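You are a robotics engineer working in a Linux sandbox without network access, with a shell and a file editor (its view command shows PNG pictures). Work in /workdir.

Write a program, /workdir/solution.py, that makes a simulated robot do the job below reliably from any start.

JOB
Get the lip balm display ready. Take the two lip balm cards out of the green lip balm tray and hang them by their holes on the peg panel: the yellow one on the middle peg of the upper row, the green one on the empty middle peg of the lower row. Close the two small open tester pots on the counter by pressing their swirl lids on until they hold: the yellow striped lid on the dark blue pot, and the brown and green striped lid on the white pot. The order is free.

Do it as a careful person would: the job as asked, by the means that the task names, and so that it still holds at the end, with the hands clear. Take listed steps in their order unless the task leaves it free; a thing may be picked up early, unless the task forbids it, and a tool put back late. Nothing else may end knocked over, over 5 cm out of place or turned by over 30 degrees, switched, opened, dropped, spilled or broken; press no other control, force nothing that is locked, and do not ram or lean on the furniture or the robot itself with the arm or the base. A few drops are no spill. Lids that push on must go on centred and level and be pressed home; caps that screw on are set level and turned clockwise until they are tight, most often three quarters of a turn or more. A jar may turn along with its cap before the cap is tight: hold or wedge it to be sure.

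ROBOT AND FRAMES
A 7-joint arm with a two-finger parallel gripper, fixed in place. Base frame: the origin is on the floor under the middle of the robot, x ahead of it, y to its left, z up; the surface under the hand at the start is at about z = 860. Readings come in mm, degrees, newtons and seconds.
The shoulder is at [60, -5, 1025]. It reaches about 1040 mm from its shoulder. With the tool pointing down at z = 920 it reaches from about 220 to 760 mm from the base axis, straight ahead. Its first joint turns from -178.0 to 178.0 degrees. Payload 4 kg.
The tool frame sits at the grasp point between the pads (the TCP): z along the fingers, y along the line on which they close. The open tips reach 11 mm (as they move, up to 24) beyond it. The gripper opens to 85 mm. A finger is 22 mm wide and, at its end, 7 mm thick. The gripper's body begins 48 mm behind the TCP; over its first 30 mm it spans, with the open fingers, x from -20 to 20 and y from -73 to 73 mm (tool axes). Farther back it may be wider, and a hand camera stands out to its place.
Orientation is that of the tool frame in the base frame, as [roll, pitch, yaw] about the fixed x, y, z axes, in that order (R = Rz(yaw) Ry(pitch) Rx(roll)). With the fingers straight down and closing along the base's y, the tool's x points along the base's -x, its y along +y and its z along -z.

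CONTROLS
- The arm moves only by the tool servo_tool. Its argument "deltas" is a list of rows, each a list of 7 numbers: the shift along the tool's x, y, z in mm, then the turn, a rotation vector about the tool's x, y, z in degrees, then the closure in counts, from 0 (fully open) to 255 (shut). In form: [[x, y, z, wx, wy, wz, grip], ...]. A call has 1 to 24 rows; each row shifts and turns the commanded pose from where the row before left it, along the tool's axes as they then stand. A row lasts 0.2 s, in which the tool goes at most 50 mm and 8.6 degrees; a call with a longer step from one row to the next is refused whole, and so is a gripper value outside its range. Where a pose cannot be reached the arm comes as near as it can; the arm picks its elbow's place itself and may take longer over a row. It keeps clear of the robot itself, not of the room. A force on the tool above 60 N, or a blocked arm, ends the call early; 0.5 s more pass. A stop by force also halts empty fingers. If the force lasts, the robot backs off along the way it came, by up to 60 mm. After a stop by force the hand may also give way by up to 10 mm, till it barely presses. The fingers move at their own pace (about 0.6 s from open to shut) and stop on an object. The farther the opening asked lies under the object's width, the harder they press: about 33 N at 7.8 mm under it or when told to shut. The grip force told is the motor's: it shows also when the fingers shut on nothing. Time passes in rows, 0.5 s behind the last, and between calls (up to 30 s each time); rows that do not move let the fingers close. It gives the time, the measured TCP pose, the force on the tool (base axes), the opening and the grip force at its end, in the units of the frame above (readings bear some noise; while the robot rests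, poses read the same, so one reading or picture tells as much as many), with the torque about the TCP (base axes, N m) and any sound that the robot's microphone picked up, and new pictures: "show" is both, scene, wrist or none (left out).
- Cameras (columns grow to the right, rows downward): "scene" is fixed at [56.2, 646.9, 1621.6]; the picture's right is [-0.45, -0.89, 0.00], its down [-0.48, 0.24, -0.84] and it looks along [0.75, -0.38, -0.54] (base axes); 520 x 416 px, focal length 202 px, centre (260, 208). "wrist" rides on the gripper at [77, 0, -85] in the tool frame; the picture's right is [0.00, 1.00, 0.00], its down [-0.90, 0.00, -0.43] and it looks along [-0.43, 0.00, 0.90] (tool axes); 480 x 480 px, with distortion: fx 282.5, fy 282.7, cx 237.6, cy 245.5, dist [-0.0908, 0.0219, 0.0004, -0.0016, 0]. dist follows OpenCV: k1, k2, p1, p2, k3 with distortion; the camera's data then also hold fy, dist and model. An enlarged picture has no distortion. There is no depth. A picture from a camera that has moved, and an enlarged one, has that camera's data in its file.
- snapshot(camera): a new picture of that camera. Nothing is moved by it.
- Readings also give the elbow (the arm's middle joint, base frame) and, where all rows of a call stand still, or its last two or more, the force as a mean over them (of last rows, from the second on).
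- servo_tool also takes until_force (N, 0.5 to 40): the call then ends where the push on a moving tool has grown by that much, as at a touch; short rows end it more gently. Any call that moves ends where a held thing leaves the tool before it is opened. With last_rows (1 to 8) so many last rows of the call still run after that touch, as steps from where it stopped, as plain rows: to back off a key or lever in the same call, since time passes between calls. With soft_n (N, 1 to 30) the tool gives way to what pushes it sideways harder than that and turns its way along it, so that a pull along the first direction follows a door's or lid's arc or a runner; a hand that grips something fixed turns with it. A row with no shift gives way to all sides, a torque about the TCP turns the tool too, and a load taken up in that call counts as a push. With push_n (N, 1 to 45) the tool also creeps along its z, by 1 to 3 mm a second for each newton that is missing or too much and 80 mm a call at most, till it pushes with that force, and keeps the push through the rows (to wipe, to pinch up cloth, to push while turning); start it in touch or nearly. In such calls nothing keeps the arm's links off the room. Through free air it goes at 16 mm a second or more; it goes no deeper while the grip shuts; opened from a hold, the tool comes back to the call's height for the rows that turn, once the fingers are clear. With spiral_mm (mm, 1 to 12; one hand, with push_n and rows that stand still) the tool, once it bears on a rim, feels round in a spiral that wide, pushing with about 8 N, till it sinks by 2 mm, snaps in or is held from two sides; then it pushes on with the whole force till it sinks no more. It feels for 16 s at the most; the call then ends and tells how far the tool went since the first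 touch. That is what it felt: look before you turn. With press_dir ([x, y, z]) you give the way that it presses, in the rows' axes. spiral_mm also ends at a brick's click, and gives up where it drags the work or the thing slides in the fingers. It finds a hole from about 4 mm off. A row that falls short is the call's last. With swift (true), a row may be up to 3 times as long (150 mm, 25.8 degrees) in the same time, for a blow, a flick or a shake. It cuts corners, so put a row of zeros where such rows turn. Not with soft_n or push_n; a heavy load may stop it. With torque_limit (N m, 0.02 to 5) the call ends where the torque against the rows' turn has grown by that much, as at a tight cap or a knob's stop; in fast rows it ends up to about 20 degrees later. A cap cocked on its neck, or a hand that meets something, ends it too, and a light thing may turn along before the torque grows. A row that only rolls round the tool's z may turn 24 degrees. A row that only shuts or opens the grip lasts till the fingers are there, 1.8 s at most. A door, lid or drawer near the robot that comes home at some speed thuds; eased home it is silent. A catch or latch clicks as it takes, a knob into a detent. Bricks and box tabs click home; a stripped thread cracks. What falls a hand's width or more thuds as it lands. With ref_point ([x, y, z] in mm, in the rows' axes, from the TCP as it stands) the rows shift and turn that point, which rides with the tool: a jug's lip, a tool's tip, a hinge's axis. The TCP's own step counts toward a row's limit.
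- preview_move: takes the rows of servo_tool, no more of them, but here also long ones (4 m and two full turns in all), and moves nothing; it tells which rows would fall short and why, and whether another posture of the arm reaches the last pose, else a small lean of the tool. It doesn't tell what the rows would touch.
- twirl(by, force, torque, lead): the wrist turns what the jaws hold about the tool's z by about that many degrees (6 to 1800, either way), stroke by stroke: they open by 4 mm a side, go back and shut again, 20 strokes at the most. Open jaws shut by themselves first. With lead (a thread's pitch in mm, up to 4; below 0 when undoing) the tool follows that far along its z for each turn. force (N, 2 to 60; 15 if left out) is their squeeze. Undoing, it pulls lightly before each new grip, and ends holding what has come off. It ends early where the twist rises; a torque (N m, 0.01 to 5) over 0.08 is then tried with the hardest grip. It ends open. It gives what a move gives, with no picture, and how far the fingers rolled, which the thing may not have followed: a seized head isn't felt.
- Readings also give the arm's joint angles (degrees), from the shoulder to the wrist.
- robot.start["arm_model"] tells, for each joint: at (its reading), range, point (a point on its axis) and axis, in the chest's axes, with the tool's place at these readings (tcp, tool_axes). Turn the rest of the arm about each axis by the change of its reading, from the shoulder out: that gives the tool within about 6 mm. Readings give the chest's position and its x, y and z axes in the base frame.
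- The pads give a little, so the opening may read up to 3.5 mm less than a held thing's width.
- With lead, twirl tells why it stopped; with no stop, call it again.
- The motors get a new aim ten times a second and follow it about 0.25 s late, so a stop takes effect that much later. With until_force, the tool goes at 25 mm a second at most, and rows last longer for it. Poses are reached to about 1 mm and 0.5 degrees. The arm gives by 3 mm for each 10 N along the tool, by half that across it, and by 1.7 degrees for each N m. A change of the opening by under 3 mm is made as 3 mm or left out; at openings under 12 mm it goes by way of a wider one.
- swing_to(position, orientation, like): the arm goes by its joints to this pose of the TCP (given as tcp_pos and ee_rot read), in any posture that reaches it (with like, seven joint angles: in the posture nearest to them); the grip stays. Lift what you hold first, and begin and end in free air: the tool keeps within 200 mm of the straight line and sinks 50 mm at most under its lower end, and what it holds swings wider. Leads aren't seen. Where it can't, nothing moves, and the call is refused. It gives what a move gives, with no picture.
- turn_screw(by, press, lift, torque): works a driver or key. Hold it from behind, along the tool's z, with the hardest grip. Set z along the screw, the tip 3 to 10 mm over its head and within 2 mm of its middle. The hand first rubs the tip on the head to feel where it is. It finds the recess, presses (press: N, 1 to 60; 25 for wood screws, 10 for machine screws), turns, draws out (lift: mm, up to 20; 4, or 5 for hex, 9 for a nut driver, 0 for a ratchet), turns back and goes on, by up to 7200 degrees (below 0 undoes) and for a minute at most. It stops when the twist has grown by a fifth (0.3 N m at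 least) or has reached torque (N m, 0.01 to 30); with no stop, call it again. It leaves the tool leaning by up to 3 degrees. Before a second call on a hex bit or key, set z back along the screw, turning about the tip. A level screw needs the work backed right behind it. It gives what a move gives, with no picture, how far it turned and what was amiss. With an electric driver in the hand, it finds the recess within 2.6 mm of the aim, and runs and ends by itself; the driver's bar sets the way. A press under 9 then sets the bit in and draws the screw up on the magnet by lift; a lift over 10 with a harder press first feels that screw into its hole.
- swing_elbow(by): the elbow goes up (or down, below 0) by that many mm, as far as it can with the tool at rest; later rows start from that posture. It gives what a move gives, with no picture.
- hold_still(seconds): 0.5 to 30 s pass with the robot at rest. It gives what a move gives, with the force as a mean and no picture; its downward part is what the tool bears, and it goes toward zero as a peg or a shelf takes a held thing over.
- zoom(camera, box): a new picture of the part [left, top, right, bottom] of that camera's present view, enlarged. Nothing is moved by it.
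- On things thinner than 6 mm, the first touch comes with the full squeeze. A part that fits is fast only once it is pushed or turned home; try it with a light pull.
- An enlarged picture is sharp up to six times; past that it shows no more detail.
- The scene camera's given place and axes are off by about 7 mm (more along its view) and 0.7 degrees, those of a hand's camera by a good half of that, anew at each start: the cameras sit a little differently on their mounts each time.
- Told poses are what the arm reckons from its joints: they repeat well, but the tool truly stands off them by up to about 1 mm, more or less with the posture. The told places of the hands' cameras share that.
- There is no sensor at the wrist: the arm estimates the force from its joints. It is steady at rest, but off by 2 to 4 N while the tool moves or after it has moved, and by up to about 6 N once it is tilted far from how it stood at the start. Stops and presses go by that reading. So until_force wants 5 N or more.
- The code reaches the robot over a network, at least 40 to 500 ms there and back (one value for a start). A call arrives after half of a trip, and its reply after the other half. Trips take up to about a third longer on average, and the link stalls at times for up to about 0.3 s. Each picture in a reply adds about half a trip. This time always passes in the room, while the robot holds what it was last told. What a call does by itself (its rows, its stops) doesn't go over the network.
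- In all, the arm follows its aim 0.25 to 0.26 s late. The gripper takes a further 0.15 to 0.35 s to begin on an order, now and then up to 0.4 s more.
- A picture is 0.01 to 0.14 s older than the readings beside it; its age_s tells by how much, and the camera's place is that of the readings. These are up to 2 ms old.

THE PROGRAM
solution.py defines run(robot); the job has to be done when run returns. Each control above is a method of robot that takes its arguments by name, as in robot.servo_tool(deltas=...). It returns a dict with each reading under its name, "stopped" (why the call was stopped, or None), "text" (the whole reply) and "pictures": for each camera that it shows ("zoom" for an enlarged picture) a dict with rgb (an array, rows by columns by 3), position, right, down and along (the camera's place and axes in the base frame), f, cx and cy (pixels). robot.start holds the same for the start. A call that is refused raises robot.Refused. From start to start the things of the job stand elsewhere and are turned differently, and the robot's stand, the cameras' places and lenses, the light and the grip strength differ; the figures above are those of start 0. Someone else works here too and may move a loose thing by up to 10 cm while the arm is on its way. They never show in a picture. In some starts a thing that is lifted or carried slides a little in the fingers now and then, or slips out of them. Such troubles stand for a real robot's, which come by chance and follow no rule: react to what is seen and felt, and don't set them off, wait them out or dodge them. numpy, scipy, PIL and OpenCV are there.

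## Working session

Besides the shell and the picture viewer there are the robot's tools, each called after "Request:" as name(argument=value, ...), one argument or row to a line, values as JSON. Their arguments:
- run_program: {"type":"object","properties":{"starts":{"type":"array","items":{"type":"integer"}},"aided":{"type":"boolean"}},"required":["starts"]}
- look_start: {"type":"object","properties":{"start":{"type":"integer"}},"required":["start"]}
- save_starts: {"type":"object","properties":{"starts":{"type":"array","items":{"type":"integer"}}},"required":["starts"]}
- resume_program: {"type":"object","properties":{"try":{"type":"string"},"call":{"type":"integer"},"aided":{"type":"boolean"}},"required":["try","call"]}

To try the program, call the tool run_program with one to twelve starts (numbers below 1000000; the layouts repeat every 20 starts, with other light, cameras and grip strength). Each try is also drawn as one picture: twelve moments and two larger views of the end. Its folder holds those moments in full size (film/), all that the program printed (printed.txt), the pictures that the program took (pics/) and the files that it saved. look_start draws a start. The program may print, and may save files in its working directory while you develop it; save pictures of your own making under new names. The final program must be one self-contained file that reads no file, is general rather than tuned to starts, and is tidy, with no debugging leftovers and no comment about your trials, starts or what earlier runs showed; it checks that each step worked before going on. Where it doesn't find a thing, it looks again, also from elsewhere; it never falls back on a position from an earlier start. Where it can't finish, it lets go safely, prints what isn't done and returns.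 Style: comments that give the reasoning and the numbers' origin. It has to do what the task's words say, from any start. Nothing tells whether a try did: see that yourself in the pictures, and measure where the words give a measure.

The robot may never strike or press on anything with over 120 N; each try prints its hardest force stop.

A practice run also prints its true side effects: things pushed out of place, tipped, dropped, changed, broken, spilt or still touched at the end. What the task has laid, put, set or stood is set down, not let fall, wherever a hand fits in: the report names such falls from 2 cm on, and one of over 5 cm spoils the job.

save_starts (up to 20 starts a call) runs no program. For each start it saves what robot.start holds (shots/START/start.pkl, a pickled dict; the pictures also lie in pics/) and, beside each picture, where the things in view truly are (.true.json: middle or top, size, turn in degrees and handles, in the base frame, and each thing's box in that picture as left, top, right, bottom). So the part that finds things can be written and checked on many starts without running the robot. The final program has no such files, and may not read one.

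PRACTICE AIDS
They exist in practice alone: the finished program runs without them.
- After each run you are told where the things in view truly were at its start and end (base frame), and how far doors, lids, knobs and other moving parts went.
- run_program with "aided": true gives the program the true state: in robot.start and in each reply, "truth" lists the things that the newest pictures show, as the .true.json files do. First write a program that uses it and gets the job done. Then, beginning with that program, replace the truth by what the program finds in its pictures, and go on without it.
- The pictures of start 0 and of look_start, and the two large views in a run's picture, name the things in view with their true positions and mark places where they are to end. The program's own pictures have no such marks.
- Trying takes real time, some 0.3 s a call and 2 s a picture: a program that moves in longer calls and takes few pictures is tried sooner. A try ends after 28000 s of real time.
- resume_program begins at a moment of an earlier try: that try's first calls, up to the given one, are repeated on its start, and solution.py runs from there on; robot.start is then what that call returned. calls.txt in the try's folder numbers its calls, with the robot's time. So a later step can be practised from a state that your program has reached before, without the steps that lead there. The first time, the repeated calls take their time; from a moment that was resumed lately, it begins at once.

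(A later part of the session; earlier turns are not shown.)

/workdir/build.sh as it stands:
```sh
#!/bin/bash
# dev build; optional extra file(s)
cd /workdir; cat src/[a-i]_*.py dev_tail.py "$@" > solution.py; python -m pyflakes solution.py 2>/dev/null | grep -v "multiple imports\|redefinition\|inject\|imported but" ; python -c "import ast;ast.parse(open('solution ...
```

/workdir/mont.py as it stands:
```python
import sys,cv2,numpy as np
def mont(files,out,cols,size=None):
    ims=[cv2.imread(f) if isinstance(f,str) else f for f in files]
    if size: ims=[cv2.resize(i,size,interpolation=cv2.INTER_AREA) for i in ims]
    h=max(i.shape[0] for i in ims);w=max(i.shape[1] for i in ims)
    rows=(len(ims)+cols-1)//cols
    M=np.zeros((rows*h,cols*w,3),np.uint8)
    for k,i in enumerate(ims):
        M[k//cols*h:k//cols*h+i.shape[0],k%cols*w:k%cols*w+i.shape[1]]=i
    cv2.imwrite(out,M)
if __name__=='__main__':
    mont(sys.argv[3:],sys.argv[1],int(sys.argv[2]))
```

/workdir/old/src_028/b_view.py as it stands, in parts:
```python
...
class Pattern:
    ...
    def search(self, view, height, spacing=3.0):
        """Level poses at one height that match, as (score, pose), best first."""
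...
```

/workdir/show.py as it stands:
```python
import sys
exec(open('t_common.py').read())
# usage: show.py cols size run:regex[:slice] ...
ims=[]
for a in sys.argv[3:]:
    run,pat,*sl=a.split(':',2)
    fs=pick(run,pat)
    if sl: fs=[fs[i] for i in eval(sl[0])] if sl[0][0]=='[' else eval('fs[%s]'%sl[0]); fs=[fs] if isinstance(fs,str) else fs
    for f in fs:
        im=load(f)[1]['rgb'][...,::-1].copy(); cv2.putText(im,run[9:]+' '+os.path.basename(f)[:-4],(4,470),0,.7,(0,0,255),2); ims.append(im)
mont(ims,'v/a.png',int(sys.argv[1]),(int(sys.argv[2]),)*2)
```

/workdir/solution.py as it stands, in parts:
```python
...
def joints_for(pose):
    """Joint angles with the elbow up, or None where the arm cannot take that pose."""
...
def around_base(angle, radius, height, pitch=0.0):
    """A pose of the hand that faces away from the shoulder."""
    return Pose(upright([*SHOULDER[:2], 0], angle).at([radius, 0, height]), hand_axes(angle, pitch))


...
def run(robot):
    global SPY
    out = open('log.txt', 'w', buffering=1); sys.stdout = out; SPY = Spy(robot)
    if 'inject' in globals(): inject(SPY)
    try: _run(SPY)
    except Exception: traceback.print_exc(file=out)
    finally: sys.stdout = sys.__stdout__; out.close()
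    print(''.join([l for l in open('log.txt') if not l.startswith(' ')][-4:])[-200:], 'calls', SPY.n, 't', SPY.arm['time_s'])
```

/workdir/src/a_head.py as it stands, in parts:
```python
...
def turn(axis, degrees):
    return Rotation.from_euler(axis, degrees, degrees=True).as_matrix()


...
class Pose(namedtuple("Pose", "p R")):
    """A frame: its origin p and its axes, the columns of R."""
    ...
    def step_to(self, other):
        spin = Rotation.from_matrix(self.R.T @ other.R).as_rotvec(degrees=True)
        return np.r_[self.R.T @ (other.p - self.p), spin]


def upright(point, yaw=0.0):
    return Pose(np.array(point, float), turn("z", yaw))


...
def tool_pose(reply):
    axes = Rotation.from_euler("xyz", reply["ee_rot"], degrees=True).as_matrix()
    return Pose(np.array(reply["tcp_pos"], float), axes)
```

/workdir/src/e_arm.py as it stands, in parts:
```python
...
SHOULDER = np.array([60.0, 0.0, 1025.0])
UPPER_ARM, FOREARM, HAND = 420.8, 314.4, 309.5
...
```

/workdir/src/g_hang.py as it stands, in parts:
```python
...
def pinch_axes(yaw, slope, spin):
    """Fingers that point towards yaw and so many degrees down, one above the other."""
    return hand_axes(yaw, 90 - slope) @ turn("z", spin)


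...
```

```bash
cd /workdir && python show.py 3 480 065_start222:061_look 065_start222:067_meas 065_start222:082_look; sed -n 55,79p runs/065_start222/log.txt | cut -c1-200
```

```text
 spot [ 762.7 -292.9  891.9] [-0.7  0.8 -0. ] [ 0.2  0.1 -1. ] 0.76
 spot [ 778.5 -512.3  897.1] [ 0.8  0.5 -0.3] [-0.6  0.4 -0.7] 0.45
  41 approach servo t96.8 p[726.9, -289.9, 1007.5] r[-172.7, -31.0, -28.4] F[-3.4, -0.3, 1.2] w85.3 g0.0 q[-19, 39, 15, 67, -23, 46, 13]   
  42 look_at snapshot
 spot [ 677.2 -491.2  910.1] [-0.7  0.7 -0.1] [-0.1  0.   1. ] 0.54
 spot [ 762.6 -292.8  891. ] [-0.7  0.8 -0. ] [ 0.2  0.1 -1. ] 1.0
 pinch [ 0.7  0.3 -0.7] 40 90
  43 pinch servo t101.3 p[726.7, -290.2, 1007.2] r[-172.7, -31.0, -28.5] F[-2.7, -0.5, 0.9] w39.7 g0.1 q[-19, 39, 15, 67, -23, 46, 13]   
  44 approach servo t104.2 p[724.0, -349.6, 929.9] r[-134.9, 0.1, -69.0] F[-0.8, -0.7, 3.2] w39.7 g0.1 q[-41, 54, 4, 60, -54, 57, 1]   
  45 pinch servo t106.7 p[752.4, -338.1, 896.9] r[-135.0, 0.1, -69.0] F[-1.4, 1.2, 3.6] w39.7 g0.1 q[-39, 58, 4, 57, -54, 54, 1]   
  46 pinch servo t109.8 p[753.2, -338.2, 967.2] r[-135.1, 0.1, -69.0] F[-1.7, -0.7, 1.6] w0.8 g35.3 q[-38, 54, 6, 52, -52, 61, -7]   
  47 pinch servo t111.7 p[752.8, -338.2, 1066.8] r[-135.2, 0.1, -69.0] F[-0.8, -0.5, 2.0] w0.8 g34.9 q[-38, 51, 8, 39, -48, 72, -19]   
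  48 rest servo t115.3 p[405.2, -168.9, 1219.4] r[-180.0, -21.9, -26.0] F[0.5, -0.6, 1.1] w0.8 g35.5 q[-19, -6, 6, 84, 1, 80, -1]   
  49 rest swing t116.5 p[406.0, -168.9, 1219.4] r[-179.9, -21.9, -26.0] F[0.3, -0.3, 1.5] w0.8 g35.1 q[-26, -5, 1, 84, 0, 80, 0]   
  50 approach swing t120.8 p[347.1, -85.9, 1140.7] r[120.0, 0.1, -29.1] F[0.8, 3.5, 0.9] w0.8 g34.9 q[19, 21, 0, 91, 39, 114, -48]   
  51 approach servo t122.8 p[332.2, -81.1, 955.0] r[120.0, 0.0, -29.1] F[0.8, 4.1, 3.4] w0.8 g35.2 q[21, 36, 0, 108, 34, 89, -68]   
  52 turn_over servo t125.7 p[332.2, -82.2, 915.5] r[120.0, 0.1, -29.1] F[0.0, 4.3, 4.3] w0.8 g35.2 q[21, 41, 1, 110, 34, 84, -71]   
  53 turn_over servo t127.0 p[332.2, -82.1, 915.6] r[120.1, 0.1, -29.1] F[0.1, 4.4, 4.5] w44.8 g0.1 q[21, 41, 0, 110, 34, 84, -71]   
  54 turn_over servo t129.3 p[361.6, -28.8, 950.5] r[120.1, 0.1, -29.1] F[0.7, 3.4, 1.7] w44.8 g0.0 q[25, 41, 0, 99, 30, 95, -68]   
  55 rest servo t132.6 p[443.0, -36.6, 1221.1] r[179.9, -22.0, -5.4] F[-0.6, -0.6, 2.4] w44.8 g0.1 q[5, -6, 9, 84, 2, 80, -1]   
  56 rest swing t133.9 p[443.2, -36.4, 1219.4] r[179.9, -21.9, -5.4] F[0.2, -0.9, 3.0] w44.8 g0.0 q[-3, -5, 2, 84, 0, 80, 0]   
  57 turn_over servo t135.2 p[443.1, -36.5, 1219.9] r[179.9, -21.9, -5.4] F[0.1, -0.5, 2.9] w84.8 g0.0 q[-3, -5, 2, 84, 0, 80, 0]   
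  58 approach servo t137.9 p[278.7, -121.4, 1009.3] r[179.9, -28.0, -29.0] F[-0.8, 0.5, 2.3] w84.8 g0.0 q[-18, -27, 6, 139, 8, 40, -10]   
  59 look_at snapshot
 spot [278.4 -91.1 858.8] [-0.7  0.7  0. ] [0. 0. 1.] 0.96
```

View /workdir/v/a.png

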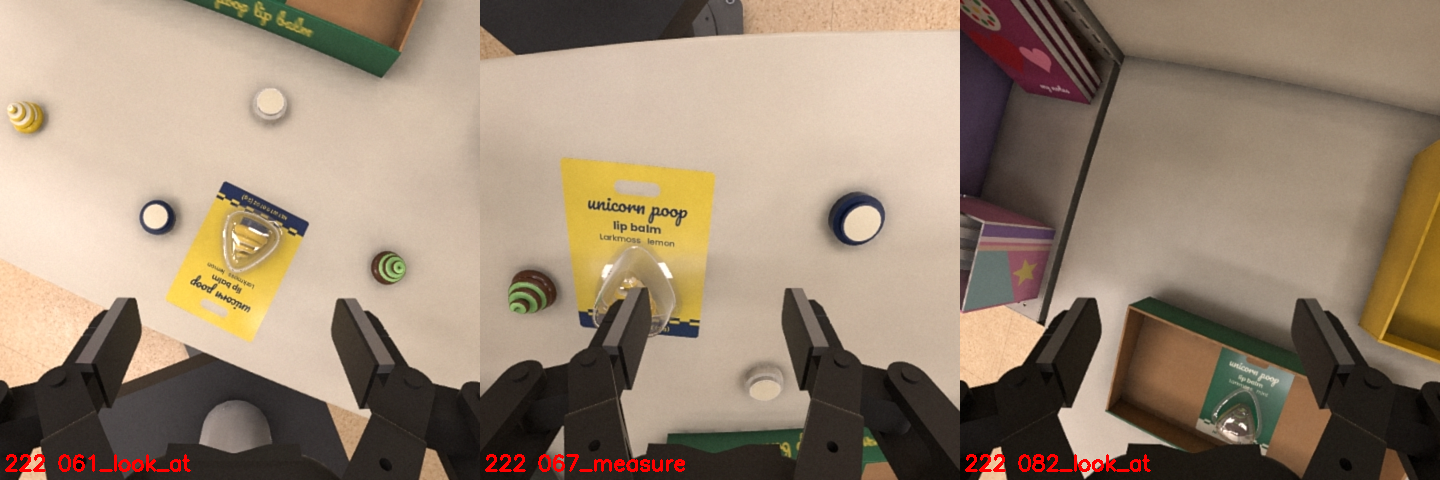

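```bash
cd /workdir && tail -32 runs/065_start226/log.txt | cut -c1-200; cat runs/065_start226/printed.txt | tail -5
```

```text
  138 approach servo t289.3 p[686.9, 223.6, 931.0] r[173.7, -20.1, -3.3] F[-0.7, -0.4, -0.2] w61.1 g0.1 q[28, 44, 3, 67, 16, 56, -38]   
  139 pick servo t292.3 p[704.3, 216.7, 885.1] r[174.0, -20.2, -3.4] F[-1.2, 0.2, 4.7] w61.7 g0.4 q[27, 48, 3, 67, 16, 51, -38]   
  140 pick servo t293.4 p[705.3, 217.2, 884.6] r[174.2, -20.2, -3.3] F[-3.0, 0.7, 7.4] w62.0 g1.8 q[27, 48, 3, 67, 16, 51, -38]   
  141 pick servo t295.0 p[706.4, 216.9, 886.4] r[174.6, -20.1, -3.4] F[-1.8, 0.0, 9.5] w47.5 g2.5 q[26, 48, 3, 67, 16, 51, -37]   
  142 tighten servo t297.8 p[706.9, 216.4, 887.5] r[174.6, -20.6, -3.7] F[-0.4, -1.1, 1.1] w44.9 g2.4 q[26, 48, 3, 67, 16, 50, -38] stopped in row 1: the held thing left the tool; the commanded pose i
  143 tighten servo t299.8 p[707.1, 216.8, 887.6] r[174.7, -20.7, -3.7] F[0.2, -0.9, 2.7] w43.9 g12.8 q[26, 48, 3, 67, 16, 50, -38]   
  144 pick servo t301.7 p[690.9, 216.1, 1002.6] r[174.7, -20.7, -3.7] F[-0.1, 1.0, -0.7] w43.9 g13.3 q[27, 40, 2, 60, 14, 65, -34]   
  145 approach servo t305.1 p[474.6, 338.2, 922.6] r[-180.0, -21.0, 0.7] F[-1.0, 1.4, 0.7] w43.9 g12.6 q[49, 28, 2, 98, 22, 42, -62]   
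  146 lay_down servo t307.4 p[475.8, 337.8, 896.0] r[179.9, -20.9, 0.7] F[-0.5, -0.1, 1.0] w43.9 g13.0 q[50, 30, 3, 100, 23, 38, -63]   
  147 lay_down servo t308.9 p[475.8, 337.8, 896.3] r[180.0, -20.9, 0.7] F[-0.6, -0.1, 1.1] w61.1 g0.2 q[50, 30, 3, 100, 23, 38, -63]   
  148 lay_down servo t310.3 p[457.5, 337.6, 942.6] r[180.0, -20.9, 0.7] F[-0.1, 0.2, -0.5] w61.1 g0.1 q[51, 25, 2, 98, 21, 44, -62]   
  149 approach servo t312.8 p[482.2, 320.7, 1014.8] r[179.9, -28.4, 37.1] F[-0.8, 0.5, 0.3] w61.1 g0.0 q[20, 16, -22, 103, 13, 35, -11]   
  150 look_at snapshot
 spot [509.9 339.7 857.2] [1. 0. 0.] [-0.   0.1  1. ] 0.94
  151 approach servo t315.5 p[488.5, 329.7, 1015.4] r[177.4, -27.2, 39.0] F[-1.3, 0.5, 0.7] w61.1 g0.1 q[23, 18, -21, 99, 16, 38, -13]   
  152 look_at snapshot
 spot [510.  339.6 856.3] [ 1.  0. -0.] [-0.   0.1  1. ] 0.93
  153 pick servo t317.8 p[488.5, 329.5, 1015.5] r[177.4, -27.2, 39.0] F[-1.3, 0.5, 0.7] w61.1 g0.1 q[23, 18, -21, 100, 16, 38, -13]   
  154 approach servo t320.5 p[487.1, 347.4, 940.2] r[174.0, -0.5, 1.2] F[-0.2, 1.1, -0.3] w61.1 g0.1 q[37, 41, -10, 68, 11, 76, -46]   
  155 measure snapshot
 card [509.1 337.5 858.2] [1. 0. 0.] [-0. -0.  1.] [0.97]
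  156 pick servo t324.1 p[486.3, 336.1, 891.8] r[-178.4, -1.5, 1.4] F[-0.7, 0.6, 1.0] w61.1 g0.0 q[31, 39, -12, 81, 8, 59, -43]   
  157 measure snapshot
 card [509.2 338.3 862.2] [ 1.  0. -0.] [ 0. -0.  1.] [0.88, 0.88, 0.99, 0.91, 0.88, 0.99, 0.92]
  158 pick servo t326.1 p[487.3, 338.0, 891.6] r[-179.1, -0.3, 1.4] F[0.1, 0.6, -0.5] w61.1 g0.0 q[31, 40, -12, 79, 8, 61, -43]   
  159 pick servo t328.5 p[487.3, 337.9, 891.9] r[-179.0, -0.4, 1.4] F[0.2, 0.5, -0.1] w42.9 g30.0 q[31, 40, -12, 79, 8, 61, -43]   
  160 pick servo t329.8 p[486.5, 337.6, 922.2] r[-179.0, -0.3, 1.3] F[-0.7, 1.3, -0.9] w43.9 g1.1 q[31, 38, -12, 77, 8, 65, -42] stopped in row 1: the held thing left the tool; the commanded pose is  
yellow card: it slipped out of the fingers
  161 withdraw servo t331.3 p[486.7, 337.9, 922.6] r[-179.0, -0.4, 1.4] F[-0.6, 1.2, -0.6] w54.8 g0.1 q[31, 38, -12, 77, 8, 65, -42]   
  162 withdraw servo t332.8 p[486.4, 336.4, 982.6] r[-179.0, -0.4, 1.4] F[-0.4, 0.7, -0.5] w54.8 g0.1 q[31, 35, -12, 71, 7, 74, -42]   
  163 withdraw swing t334.0 p[486.5, 336.4, 982.9] r[-179.0, -0.4, 1.4] F[-0.7, 0.9, -0.5] w54.8 g0.1 q[31, 35, -12, 71, 7, 74, -42]   
RESULT yellow card it slipped out of the fingers drops 2
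pped out of the fingers
LIES (array([-116.,   33.,   17.]), 'yaw', -3, 'tilt', 0) bin [-114. -124.]
yellow card: it slipped out of the fingers
RESULT yellow card it slipped out of the fingers drops 2
 calls 163 t 334.0
```

```bash
cd /workdir && grep -n -A14 " pinch \[" runs/065_start223/log.txt | cut -c1-200 | head -48
```

```text
133: pinch [ 0.6 -0.7 -0.4] 40 -90
134-  97 pinch servo t219.5 p[756.1, 152.7, 1003.8] r[-166.1, -9.0, 8.0] F[-1.5, -0.3, 1.4] w40.3 g0.1 q[6, 57, -1, 24, -14, 90, 2]   
135-  98 rest servo t221.8 p[754.6, 152.3, 1047.2] r[-166.0, -9.1, 8.0] F[-0.7, -0.5, -0.1] w40.3 g0.0 q[6, 63, 1, 2, -16, 106, -2]   SHORT
136-  99 rest swing t226.4 p[436.4, 82.3, 1221.0] r[-179.9, -22.0, 12.2] F[-0.1, 1.0, 1.7] w40.3 g0.1 q[13, -5, 1, 84, 0, 80, 0]   
137-  100 approach swing t230.4 p[442.0, 120.4, 1139.7] r[114.9, 0.2, 37.7] F[0.5, -0.5, 0.1] w40.3 g0.1 q[56, 18, -2, 102, 59, 95, -36]   
138-  101 approach servo t233.4 p[683.6, 197.0, 992.5] r[115.0, 0.1, 37.7] F[0.9, 1.5, 2.0] w40.3 g0.0 q[45, 54, 4, 64, 63, 81, -27]   
139-  102 pinch servo t236.0 p[708.6, 164.5, 973.6] r[115.0, 0.2, 37.6] F[-0.1, 1.4, 1.3] w40.3 g0.0 q[41, 55, 5, 66, 64, 76, -28]   
140-  103 pinch servo t240.1 p[707.8, 165.4, 976.1] r[115.4, 0.2, 37.7] F[0.4, 2.4, -0.3] w3.2 g30.4 q[41, 55, 5, 66, 64, 76, -27]   
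141-  104 pinch servo t242.9 p[707.8, 164.8, 1143.6] r[115.1, 0.1, 37.6] F[0.9, 1.7, 0.6] w0.7 g27.8 q[41, 46, 5, 52, 61, 86, -6]   
142-  105 rest servo t246.9 p[433.6, 94.8, 1219.0] r[-179.8, -21.9, 14.1] F[-0.1, 0.2, 2.0] w0.7 g28.2 q[16, -5, 2, 84, 0, 80, 0]   
143-  106 rest swing t248.0 p[433.9, 94.9, 1220.3] r[-179.9, -21.9, 14.1] F[-0.5, 0.5, 0.6] w0.7 g28.0 q[16, -5, 2, 84, 0, 80, 0]   
144-  107 approach servo t251.0 p[392.9, -2.3, 1189.0] r[-168.1, 14.4, 58.3] F[-0.3, 0.3, 1.3] w0.7 g28.4 q[12, 16, 12, 64, 3, 118, 58]   SHORT
145-yellow card: the arm did not get through (out of reach)
146-  108 withdraw servo t252.5 p[392.9, -2.2, 1189.2] r[-168.2, 14.3, 58.2] F[-0.6, -0.1, 1.9] w52.4 g0.1 q[12, 16, 12, 64, 3, 118, 58]  HEARD thud 
147-  109 withdraw servo t253.7 p[392.8, -1.8, 1190.8] r[-168.6, 14.4, 58.1] F[0.5, -0.4, 0.9] w52.4 g0.0 q[20, 16, 24, 64, 1, 118, 61]   SHORT
--
168: pinch [ 0.  -0.9 -0.4] 40 90
169-  122 pinch servo t282.9 p[364.9, -0.5, 1010.7] r[-171.9, -25.4, -6.2] F[-0.5, 0.9, 3.0] w39.6 g0.0 q[55, -26, 42, 133, 26, 42, -32]   
170-  123 raise_elbow swing t284.7 p[365.0, -0.4, 1010.6] r[-171.9, -25.4, -6.2] F[-0.6, 0.8, 1.4] w39.6 g0.0 q[34, -19, 31, 133, 9, 38, -12]   
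171-  124 rest servo t287.3 p[445.5, -1.9, 1219.6] r[-179.7, -21.8, -0.2] F[-1.3, -0.1, 0.4] w39.6 g0.0 q[34, -7, 30, 84, 5, 80, -4]   
172-  125 rest swing t290.0 p[445.1, -1.1, 1219.4] r[179.9, -22.1, 0.0] F[-1.3, -0.9, 2.4] w39.6 g0.1 q[1, -5, 2, 84, 0, 79, 0]   
173-  126 approach swing t291.1 p[445.0, -1.0, 1219.9] r[179.9, -22.1, 0.0] F[-1.2, -0.9, 2.4] w39.6 g0.1 q[2, -5, 2, 84, 0, 79, 0]   
174-  127 approach servo t296.7 p[423.2, 102.1, 1008.1] r[-117.7, 7.3, 168.8] F[2.1, -0.8, 2.4] w40.0 g0.0 q[41, 44, -3, 81, 37, 108, 114]   
175-  128 approach servo t298.3 p[420.1, 111.1, 936.7] r[-114.8, 0.1, -177.6] F[0.5, 1.3, 1.5] w39.6 g0.0 q[45, 49, -6, 90, 42, 99, 115]   
176-  129 pinch servo t300.9 p[421.5, 69.7, 918.3] r[-115.0, 0.1, -177.6] F[2.5, 1.3, 0.4] w39.6 g0.1 q[41, 48, -6, 96, 44, 93, 113]   
177-  130 pinch servo t304.4 p[422.0, 70.2, 961.5] r[-115.1, 0.1, -177.6] F[1.0, -0.2, -0.8] w0.7 g28.6 q[41, 44, -6, 96, 44, 97, 116]   
178-  131 pinch servo t306.7 p[421.6, 70.0, 1087.6] r[-115.1, 0.1, -177.6] F[1.7, -0.2, 0.9] w0.7 g27.6 q[40, 33, -7, 88, 46, 110, 129]   
179-  132 rest servo t310.2 p[426.8, 72.3, 1131.1] r[-136.7, 24.1, 126.6] F[2.5, -0.8, 0.1] w0.7 g28.4 q[58, 46, 67, 62, 4, 117, 127]   SHORT
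180-  133 rest servo t311.8 p[427.3, 71.3, 1132.4] r[-137.5, 24.1, 125.3] F[1.4, -0.4, 0.9] w0.7 g28.9 q[57, 45, 68, 62, 3, 118, 127]   SHORT
181-yellow card: the arm did not get through (out of reach)
182-  134 withdraw servo t313.4 p[427.1, 71.8, 1132.2] r[-137.5, 24.1, 125.4] F[1.4, -0.3, 1.1] w52.4 g0.1 q[58, 45, 68, 62, 3, 118, 127]  HEARD thud 
--
193: pinch [ 0.5 -0.8 -0.4] 40 90
194-  142 pinch servo t337.2 p[364.8, -0.7, 1010.7] r[-172.5, -25.4, -5.8] F[-0.8, 0.1, 3.0] w40.3 g0.0 q[-11, -15, -1, 132, -15, 39, 16]   
195-  143 rest servo t339.9 p[445.1, -0.5, 1219.6] r[-179.9, -22.1, -0.4] F[-0.3, -0.3, 1.1] w40.3 g0.1 q[-11, -5, -9, 84, -2, 79, 1]   
196-  144 rest swing t341.4 p[444.9, -0.6, 1219.6] r[-179.9, -22.1, -0.4] F[-1.0, -0.1, 1.0] w40.3 g0.1 q[-3, -5, -2, 84, 0, 79, 0]   
197-  145 approach swing t349.6 p[422.5, 169.0, 1140.2] r[-115.2, 0.0, -150.0] F[0.4, 0.6, 0.6] w40.3 g0.1 q[61, 26, 0, 89, 53, 105, 143]   
198-  146 approach servo t351.9 p[409.2, 162.9, 931.7] r[-114.8, 0.1, -150.0] F[2.9, 2.4, 1.0] w40.3 g0.1 q[63, 44, 0, 104, 50, 84, 117]   
199-  147 pinch servo t354.5 p[429.8, 127.8, 913.0] r[-114.9, 0.0, -150.1] F[1.3, 2.2, 1.9] w40.3 g0.1 q[59, 44, 2, 109, 54, 78, 114]   
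200-  148 pinch servo t358.0 p[430.2, 127.7, 963.2] r[-115.0, 0.0, -150.1] F[1.8, 0.6, -1.9] w0.7 g29.0 q[59, 38, 1, 108, 53, 83, 120]   
201-  149 pinch servo t360.2 p[430.0, 127.5, 1083.8] r[-115.0, 0.0, -150.1] F[2.0, 0.5, -0.5] w0.7 g28.8 q[59, 26, 2, 101, 53, 94, 136]   
202-  150 rest servo t365.7 p[427.7, 126.6, 1134.9] r[-126.9, -29.7, -95.6] F[0.2, 1.4, 0.8] w0.7 g28.7 q[-7, 36, -104, 117, 78, 118, 176]   SHORT
203-  151 rest servo t367.4 p[426.0, 126.8, 1133.6] r[-126.9, -29.7, -95.1] F[0.1, -0.4, 0.7] w0.7 g28.9 q[-8, 36, -104, 118, 78, 117, 175]   SHORT
204-yellow card: the arm did not get through (out of reach)
205-  152 withdraw servo t368.8 p[426.8, 126.8, 1133.9] r[-127.0, -29.7, -95.1] F[1.2, -0.6, 2.0] w52.0 g0.1 q[-8, 36, -104, 117, 78, 117, 176]  HEARD thud 
206-  153 withdraw servo t370.4 p[379.7, 149.1, 1164.4] r[-126.7, -29.7, -95.6] F[1.3, 1.2, 1.7] w52.0 g0.1 q[-2, 28, -103, 113, 70, 118, 176]   
207-  154 withdraw swing t371.5 p[379.9, 149.1, 1164.2] r[-126.8, -29.7, -95.6] F[1.3, 1.1, 1.6] w52.0 g0.1 q[-2, 28, -103, 113, 70, 118, 176]   
--
```

```bash
cd /workdir && python show.py 4 400 065_start226:look_at:[-4,-3,-1] 065_start226:measure:-1; sed -n '/^  12[0-9] /,/^  138 /p' runs/065_start226/log.txt | cut -c1-180 | tail -22; cat > x17.py <<'E'
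def _run(robot):
    import warnings
    goal=around_base(13,385,1220,22); r=robot.start
    print('Q',r['joint angles'],r['grip_width'])
    ang=Rotation.from_matrix(goal.R).as_euler("xyz", degrees=True).tolist()
    for k in (dict(like=joints_for(goal).tolist()),{}):
        try: r=robot.swing_to(position=goal.p.tolist(),orientation=ang,**k); print('OK',r['text'][:300]); break
        except robot.Refused as e: print('REF',e)
E
./build.sh x17.py; sed -i "s/\[-4:\])\[-200:\]/[-4:])[-900:]/" solution.py
```

```text
  128 approach servo t261.7 p[755.1, 298.3, 1092.9] r[-165.3, -25.9, 14.5] F[-0.3, 1.5, -0.2] w85.1 g0.0 q[14, 48, -13, 33, -3, 73, -2]   
  129 look_at snapshot
  130 approach servo t265.7 p[395.6, 305.2, 1093.4] r[-165.5, -25.2, 32.8] F[-0.2, 1.1, 0.1] w85.1 g0.1 q[7, 3, -26, 102, -17, 51, 11]   
  131 look_at snapshot
  132 raise_elbow swing t267.6 p[395.5, 305.1, 1093.4] r[-165.5, -25.2, 32.8] F[-0.1, 1.0, 0.2] w85.1 g0.0 q[7, 3, -26, 102, -17, 51, 11]   
  133 approach servo t270.9 p[341.6, -31.6, 1093.9] r[-166.0, -23.9, -17.2] F[-0.2, 0.3, -0.1] w85.1 g0.2 q[-19, -21, 4, 120, -17, 60, 14]   
  134 look_at snapshot
 walls [503.3 230.8 860. ] 0.3113072664594494 0.5360824742268041
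 walls [733.1  53.7 860. ] 2.0828144152751316 0.5488721804511278
LIES (array([-116.,   33.,   17.]), 'yaw', -3, 'tilt', 0) bin [-114. -124.]
 spot [740.3  67.  976.2] [-1.   0.1 -0.2] [-0.2 -0.1  1. ] 0.46
 spot [735.4 210.4 861.2] [ 1.  -0.1 -0. ] [0. 0. 1.] 0.62
 spot [438.3 207.5 898.1] [-0.5 -0.7  0.6] [-0.9  0.3 -0.4] 0.46
 spot [603.1 574.8 850.2] [-0.2  0.8  0.5] [-0.9  0.  -0.5] 0.58
 spot [431.4 217.8 892.1] [-0.1 -0.6  0.8] [-0.9 -0.4 -0.3] 0.59
  135 approach servo t283.8 p[710.0, 204.0, 1009.8] r[179.6, -27.5, 17.7] F[-0.4, -0.9, 0.5] w85.1 g0.0 q[11, 35, -11, 72, 10, 47, -6]   
  136 look_at snapshot
 spot [736.6 210.9 854.3] [ 1.  -0.1  0. ] [0.  0.1 1. ] 0.91
 room -inf
 grasp (0, 20, 0) 13.867207388205088
  137 pick servo t286.9 p[709.7, 203.7, 1009.6] r[179.6, -27.5, 17.7] F[-0.2, -0.8, 0.4] w61.1 g0.0 q[11, 35, -11, 72, 10, 47, -6]   
  138 approach servo t289.3 p[686.9, 223.6, 931.0] r[173.7, -20.1, -3.3] F[-0.7, -0.4, -0.2] w61.1 g0.1 q[28, 44, 3, 67, 16, 56, -38]   
```

View /workdir/v/a.png

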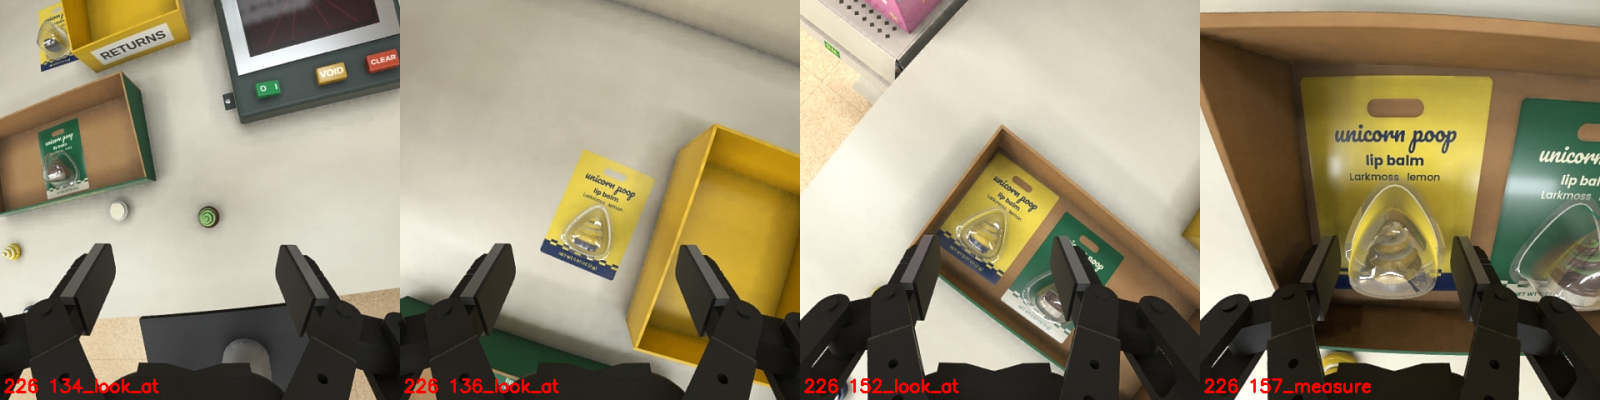

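Request:
resume_program(
  try="065_start223",
  call=132,
)

```text
start 223: the program ran to its end; ended at 318 s after 1 calls; force stops 0; side effects: balm was dropped, not set down; picture: runs/067_start223/film.png
truly, at the start (base frame, mm): lemon lip balm middle [648.0, 337.0, 880.0], turned -89.0 degrees; upper middle peg top [918.0, 160.0, 1360.0], turned -90.0 degrees; mint lip balm middle [648.0, 235.0, 880.0], turned -89.0 degrees; lower middle peg top [895.0, 160.0, 1180.0], turned -90.0 degrees; lemon lip balm tester middle [304.0, 339.0, 866.0], turned -153.0 degrees; mint lip balm tester middle [333.0, 162.0, 866.0], turned 135.0 degrees; price checker switch middle [506.0, -112.0, 899.0], turned to 12.0 degrees (shut -12.0, open 12.0); void key middle [506.0, -190.0, 898.0], slid to -0.0 (shut 0.0, open 3.0); clear key middle [506.0, -250.0, 898.0], slid to -0.0 (shut 0.0, open 3.0); mint swirl lid middle [360.0, 0.0, 873.0], turned -90.0 degrees; lip balm tray middle [648.0, 230.0, 890.0], turned -90.0 degrees; label printer lid middle [698.0, -450.0, 950.0], turned to -0.0 degrees (shut 0.0, open 110.0)
truly, at the end (base frame, mm): lemon lip balm middle [350.0, 29.0, 877.0], turned -72.0 degrees; upper middle peg top [918.0, 160.0, 1360.0], turned -90.0 degrees; mint lip balm middle [645.0, 233.0, 880.0], turned -90.0 degrees; lower middle peg top [895.0, 160.0, 1180.0], turned -90.0 degrees; lemon lip balm tester middle [304.0, 339.0, 866.0], turned -153.0 degrees; mint lip balm tester middle [333.0, 162.0, 866.0], turned 135.0 degrees; price checker switch middle [506.0, -112.0, 899.0], turned to 12.0 degrees (shut -12.0, open 12.0); void key middle [506.0, -190.0, 898.0], slid to -0.0 (shut 0.0, open 3.0); lip balm tray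 middle [648.0, 229.0, 890.0], turned -90.0 degrees
truly, parts that move: price checker switch turns from -12 (shut) to 12 (open) degrees: 12 at the start, 12 to 12 on the way, 12 at the end; void key slides from 0 (shut) to 3 (open) mm: -0 at the start, -0 to -0 on the way, -0 at the end; clear key slides from 0 (shut) to 3 (open) mm: -0 at the start, -0 to -0 on the way, -0 at the end; label printer lid turns from 0 (shut) to 110 (open) degrees: -0 at the start, -0 to -0 on the way, -0 at the end
joint angles: [15.5, -5.5, 2.2, 83.9, 0.4, 79.4, -0.1]
elbow: [23.2, -16.1, 1444.0]
chest position: [0.1, 0.1, 1024.8]
chest axes: [[1
 calls 1 t 317.6
```

```bash
cd /workdir && cut -c1-400 runs/067_start223/log.txt | head -20; sed -n 128,136p runs/065_start223/calls.txt | cut -c1-300
```

```text
Q [57.7, 45.4, 67.4, 62.2, 3.5, 117.4, 127.4] 0.0
  1 _run swing t317.6 p[435.1, 86.8, 1220.0] r[179.8, -22.2, 13.2] F[0.3, 0.1, 0.4] w0.0 g28.1 q[16, -6, 2, 84, 0, 79, 0]   
OK time_s: 317.6
tcp_pos: [435.1, 86.8, 1220.0]
ee_rot: [179.8, -22.2, 13.2]
ft_force: [0.3, 0.1, 0.4]
moment: [-0.09, -0.01, -0.01]
grip_width: 0.0
gripper_force: 28.1
joint angles: [15.5, -5.5, 2.2, 83.9, 0.4, 79.4, -0.1]
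elbow: [23.2, -16.1, 1444.0]
chest position: [0.1, 0.1, 1024.8]
chest axes: [[1
128 298.3 s servo_tool
129 300.9 s servo_tool
130 304.4 s servo_tool
131 306.7 s servo_tool
132 310.2 s servo_tool
133 311.8 s servo_tool
134 313.4 s servo_tool
135 314.5 s servo_tool
136 320.3 s swing_elbow
```

```bash
cd /workdir && cat > x17.py <<'E'
def _run(robot):
    r=robot.start
    print('Q',r['joint angles'],r['grip_width'])
    rest=around_base(13,385,1220,22)
    def sw(goal):
        ang=Rotation.from_matrix(goal.R).as_euler("xyz", degrees=True).tolist()
        try: r=robot.swing_to(position=goal.p.tolist(),orientation=ang,like=joints_for(goal).tolist()); print(' OK',r['grip_width']); return True
        except robot.Refused as e: print(' REF',joints_for(goal).round(),e)
    for aside in (-90,-60,-30,0,30,60):
        R=pinch_axes(aside-10,30,90)
        turned=[Pose(around_base(-10,radius,z).p,R) for radius in range(250,551,50) for z in (1140,1200,1260)]
        g=min((p for p in turned if joints_for(p) is not None),key=awkwardness,default=None)
        if g and sw(g): sw(rest)
E
./build.sh x17.py
```

```text
(no output)
```

Request:
resume_program(
  try="065_start223",
  call=106,
)

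```text
start 223: the program ran to its end; ended at 295 s after 10 calls; force stops 0; side effects: balm is still touched; balm was dropped, not set down; picture: runs/068_start223/film.png
truly, at the start (base frame, mm): lemon lip balm middle [648.0, 337.0, 880.0], turned -89.0 degrees; upper middle peg top [918.0, 160.0, 1360.0], turned -90.0 degrees; mint lip balm middle [648.0, 235.0, 880.0], turned -89.0 degrees; lower middle peg top [895.0, 160.0, 1180.0], turned -90.0 degrees; lemon lip balm tester middle [304.0, 339.0, 866.0], turned -153.0 degrees; mint lip balm tester middle [333.0, 162.0, 866.0], turned 135.0 degrees; price checker switch middle [506.0, -112.0, 899.0], turned to 12.0 degrees (shut -12.0, open 12.0); void key middle [506.0, -190.0, 898.0], slid to -0.0 (shut 0.0, open 3.0); clear key middle [506.0, -250.0, 898.0], slid to -0.0 (shut 0.0, open 3.0); mint swirl lid middle [360.0, 0.0, 873.0], turned -90.0 degrees; lip balm tray middle [648.0, 230.0, 890.0], turned -90.0 degrees; label printer lid middle [698.0, -450.0, 950.0], turned to -0.0 degrees (shut 0.0, open 110.0)
truly, at the end (base frame, mm): lemon lip balm middle [495.0, 117.0, 1167.0], turned -167.0 degrees; upper middle peg top [918.0, 160.0, 1360.0], turned -90.0 degrees; mint lip balm middle [645.0, 233.0, 880.0], turned -90.0 degrees; lower middle peg top [895.0, 160.0, 1180.0], turned -90.0 degrees; lemon lip balm tester middle [304.0, 339.0, 866.0], turned -153.0 degrees; mint lip balm tester middle [333.0, 162.0, 866.0], turned 135.0 degrees; mint swirl lid middle [360.0, 0.0, 873.0], turned -90.0 degrees; price checker switch middle [506.0, -112.0, 899.0], turned to 12.0 degrees (shut -12.0, open 12.0); void key middle [506.0, -190.0, 898.0], slid to -0.0 (shut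 0.0, open 3.0); lip balm tray middle [648.0, 229.0, 890.0], turned -90.0 degrees
truly, parts that move: price checker switch turns from -12 (shut) to 12 (open) degrees: 12 at the start, 12 to 12 on the way, 12 at the end; void key slides from 0 (shut) to 3 (open) mm: -0 at the start, -0 to -0 on the way, -0 at the end; clear key slides from 0 (shut) to 3 (open) mm: -0 at the start, -0 to -0 on the way, -0 at the end; label printer lid turns from 0 (shut) to 110 (open) degrees: -0 at the start, -0 to -0 on the way, -0 at the end
Q [16.4, -5.2, 2.2, 83.5, 0.2, 79.7, -0.1] 0.7
 calls 8 t 294.6
```

```bash
cd /workdir && cut -c1-330 runs/068_start223/log.txt | grep -v REFUSED | head -30
```

```text
Q [16.4, -5.2, 2.2, 83.5, 0.2, 79.7, -0.1] 0.7
 REF [ 37.  12.   0. 105.  39. 110. 130.] it found no way there; nothing moved
 REF [ 37.   5.   0. 113.  56.  89. 147.] it found no way there; nothing moved
  1 sw swing t258.0 p[601.2, -95.2, 1260.0] r[-120.1, 0.1, -129.9] F[1.3, 0.4, 1.3] w0.7 g27.5 q[9, 4, -4, 91, 57, 56, -165]   
 OK 0.7
  2 sw swing t267.3 p[435.3, 86.7, 1220.6] r[-179.7, -22.0, 12.9] F[-1.2, -0.8, 0.6] w0.7 g28.3 q[13, -5, 1, 84, 0, 80, 0]   
 OK 0.7
  3 sw swing t272.9 p[355.3, -52.0, 1260.8] r[-120.1, 0.1, -100.2] F[-0.2, 1.7, 0.8] w0.7 g28.2 q[-10, -41, 0, 117, 0, 43, -90]   
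 OK 0.7
  4 sw swing t278.6 p[435.4, 87.1, 1220.9] r[179.8, -22.2, 12.9] F[-1.2, 0.4, 1.1] w0.7 g28.1 q[16, -5, 2, 84, 0, 80, 0]   
 OK 0.7
  5 sw swing t282.4 p[601.8, -95.0, 1260.6] r[-120.2, -0.1, -69.9] F[1.2, 1.3, 0.4] w0.7 g27.9 q[-31, 4, 2, 91, -57, 56, -16]   
 OK 0.7
  6 sw swing t286.4 p[435.2, 87.0, 1220.2] r[179.9, -21.9, 13.3] F[-0.5, 0.2, 0.2] w0.7 g28.5 q[12, -5, -1, 84, 0, 80, 1]   
 OK 0.7
  7 sw swing t290.4 p[453.6, -69.6, 1139.7] r[-119.8, 0.2, -40.0] F[0.3, 0.2, 0.0] w0.7 g28.3 q[-51, 10, 1, 107, -59, 86, 29]   
 OK 0.7
  8 sw swing t294.6 p[435.3, 86.6, 1220.3] r[-179.9, -22.2, 12.8] F[0.1, 0.0, -0.7] w0.7 g28.7 q[12, -5, -1, 84, 0, 80, 0]   
 OK 0.7
```

```bash
cd /workdir && for d in runs/0[2-6]*; do if [ -f $d/log.txt ] && ! grep -q "^DROP\|inject\b.*:$" $d/log.txt && ! grep -q "^DROPS\|def inject" $d/solution.py && grep -q "card: it slipped\|card: it does not hang" $d/log.txt; then echo "== $d"; grep -B1 "card: it slipped\|card: it does not hang" $d/log.txt | grep -v "^--" | sed 's/ F\[.*\] w/ w/; s/q\[.*//' | cut -c1-120 | paste - - ; grep -A60 -m1 "card: it slipped\|card: it does not hang" $d/log.txt | grep "spot" | awk '$NF>0.78' | head -1; fi; done 2>/dev/null | head -70; grep -l "card: it slipped" runs/*/printed.txt | wc -l
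```

```text
== runs/029_start3
  37 hangs servo t70.1 p[723.2, 157.1, 1352.5] r[-179.7, -64.9, 1.1] w64.8 g0.0 	yellow card: it does not hang on its peg
== runs/029_start6
  28 hang servo t56.4 p[566.4, 297.1, 1095.0] r[-177.3, -18.7, 0.4] w40.7 g0.1 	yellow card: it slipped out of the fingers
== runs/029_start8
  52 pick servo t89.8 p[544.5, -100.0, 965.1] r[-179.8, 0.5, -44.0] w39.6 g0.1 	green card: it slipped out of the fingers
== runs/032_start6
  62 hang servo t101.7 p[677.4, 203.8, 1114.7] r[-178.1, -39.5, -0.1] w37.2 g0.0 	green card: it slipped out of the fingers
  86 hang servo t138.1 p[691.2, 198.8, 1069.6] r[-178.8, -24.6, -0.5] w34.4 g0.1 	green card: it slipped out of the fingers
 spot [676.6 226.5 850.4] [ 1. -0.  0.] [-0.  0.  1.] 0.93
== runs/032_start8
  44 hangs servo t77.9 p[627.1, -331.6, 1363.0] r[-179.9, -64.8, -44.4] w60.8 g0.1 	yellow card: it does not hang on its peg
== runs/034_start24
  62 hangs servo t119.2 p[681.6, 113.6, 1181.7] r[-179.4, -64.9, -1.9] w60.7 g0.0 	green card: it does not hang on its peg
== runs/034_start6
  28 hang servo t58.6 p[719.0, 186.9, 1308.9] r[-178.3, -48.9, -0.6] w42.8 g0.0 	yellow card: it slipped out of the fingers
  49 pick servo t91.8 p[690.6, 217.5, 999.8] r[165.5, -21.3, -7.1] w40.3 g0.0 	yellow card: it slipped out of the fingers
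  113 pick servo t186.9 p[480.9, 234.1, 964.0] r[180.0, -0.1, 0.9] w42.8 g0.0 	green card: it slipped out of the fingers
  134 pick servo t217.0 p[482.6, 234.7, 964.0] r[-179.8, -0.5, 0.3] w42.8 g0.1 	green card: it slipped out of the fingers
 spot [749.5 208.3 860.1] [ 1.  -0.1  0. ] [-0. -0.  1.] 0.97
== runs/042_start24
  49 turn_over servo_tool	green card: it slipped out of the fingers
 spot [801.7 223.5 893.4] [ 1.   0.1 -0. ] [-0.  -0.2 -1. ] 0.88
== runs/055_start100
  74 tighten servo t219.4 p[267.0, 185.9, 884.7] r[179.7, 0.1, 48.1] w29.4 g0.6 	yellow card: it slipped out of the fingers
 spot [302.2 217.6 857.8] [-0.6 -0.8  0. ] [0. 0. 1.] 0.84
== runs/063_start218
  26 pick servo t58.5 p[624.1, 381.6, 970.5] r[-165.1, 0.1, 1.1] w44.8 g2.4 	yellow card: it slipped out of the fingers
 spot [647.8 389.7 863.2] [1. 0. 0.] [-0.  0.  1.] 0.98
== runs/063_start227
  62 hangs servo t104.0 p[677.6, 160.7, 1182.8] r[-180.0, -65.2, -1.1] w60.8 g0.1 	green card: it does not hang on its peg
 spot [772.2 317.7 891.2] [ 0.5  0.9 -0. ] [ 0.2 -0.1 -1. ] 0.95
12
```

```bash
cd /workdir && for f in $(grep -l "card: \|lid: " runs/05[4-9]*/printed.txt runs/063*/printed.txt runs/04[3-9]*/printed.txt 2>/dev/null); do d=$(dirname $f); if ! grep -q "^DROPS\|def inject" $d/solution.py; then echo "== $d: $(grep -v '^ \|^Done' $f | cut -c1-70 | tr '\n' '|')"; fi; done; ls runs | cut -c1-3 | uniq -c | tr '\n' ' '
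```

```text
== runs/054_start100: yellow card: it could not be turned face up|RESULT it could not be turned face up|
== runs/055_start100: yellow card: it slipped out of the fingers|RESULT None|
== runs/056_start207: yellow card: it slipped out of the fingers|green card: its peg was not found|green card: its peg was not found|green card: its peg was not found|green card: it does not hang on its peg|green card: it was not seen in the fingers|
== runs/056_start209: yellow card: it slipped out of the fingers|
== runs/056_start212: yellow lid: the dark blue pot was not found|Not done: close the dark blue pot (the dark blue pot was not found).|brown and green lid: the lid slid in the fingers|
== runs/056_start214: green card: it slipped out of the fingers|yellow lid: it slipped out of the fingers|
== runs/056_start215: brown and green lid: something was in the fingers' way|brown and green lid: the white pot was not found|Not done: close the white pot (the white pot was not found).|
== runs/056_start217: green card: it was not where it had been seen|green card: it was not where it had been seen|green card: it was not where it had been seen|green card: it was not where it had been seen|green card: it was not where it had been seen|green card: it was not where it had been seen|Not done: hang the green card (it was not where it had been seen).|yellow lid: the arm did not get through (out of reach)|
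== runs/057_start207: brown and green lid: the lid slid in the fingers|
== runs/063_start219: brown and green lid: the lid slid in the fingers|
== runs/063_start220: yellow lid: the pot was not where it had been seen|
== runs/063_start227: green card: it does not hang on its peg|
      1 002       1 003       1 004       1 005       1 006       1 007       1 008       1 009       4 010       1 011       1 012       1 013       1 014       6 015       2 016       2 017       1 018       1 019      10 020       8 021       3 022       4 023       3 024       2 025       1 026       8 027       6 028       4 029       1 030       3 031       6 032       3 033       5 034       1 035       1 036       1 037       1 038       1 039       4 040       1 041       1 042       1 043       1 044       1 045       1 046       1 047       1 048       1 049       1 050       1 051       1 052       1 053       1 054       1 055      12 056       3 057       1 058       1 059       1 060       4 061       4 062      12 063       6 064       6 065       1 066       1 067       1 068 
```

```bash
cd /workdir && cat runs/063*/log.txt | grep " press servo" | grep -o " w[0-9.]* " | sort | uniq -c | sort -k2 | head -5; cat runs/06[2-5]*/log.txt | grep " pinch servo\| turn_over servo" | grep -o " w[0-9]\.[0-9] " | sort | uniq -c
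cat > t24.py <<'E'
exec(open('t_common.py').read())
import itertools
rows=[]
for f in glob.glob('runs/065*/log.txt'):
    for l in open(f):
        m=re.search(r'p(\[.*?\]) r(\[.*?\]).* q(\[.*?\])',l)
        if m: rows.append([eval(x) for x in m.groups()])
def fk(q,s3,s5,s7):
    pose=Pose(SHOULDER,np.eye(3))
    for roll,bend,size in ((q[0],q[1],UPPER_ARM),(s3*q[2],q[3],FOREARM),(s5*q[4],q[5],HAND)):
        pose=pose*Pose(np.zeros(3),turn('z',roll)@turn('y',bend))*upright([0,0,size])
    return pose*upright([0,0,0],180+s7*q[6])
for s in itertools.product((1,-1),repeat=3):
    e=np.array([fk(q,*s).step_to(tool_pose(dict(tcp_pos=p,ee_rot=r))) for p,r,q in rows[::5]])
    print(s,np.linalg.norm(e[:,:3],axis=1).max().round(1),np.linalg.norm(e[:,3:],axis=1).max().round(1))
E
python t24.py
```

```text
    156  w0.0 
      2  w51.2 
      1  w51.3 
      3  w51.4 
      6  w51.5 
     27  w0.0 
     24  w0.7 
     23  w0.8 
     28  w0.9 
      5  w1.1 
      6  w1.2 
      2  w1.3 
      5  w1.5 
      1  w1.6 
      1  w1.9 
      1  w2.0 
      1  w2.1 
      1  w2.4 
      1  w3.2 
      1  w7.2 
(1, 1, 1) 985.8 179.4
(1, 1, -1) 985.8 171.4
(1, -1, 1) 982.4 178.0
(1, -1, -1) 982.4 151.7
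(-1, 1, 1) 609.2 175.7
(-1, 1, -1) 609.2 156.8
(-1, -1, 1) 20.3 176.0
(-1, -1, -1) 20.3 1.4
```

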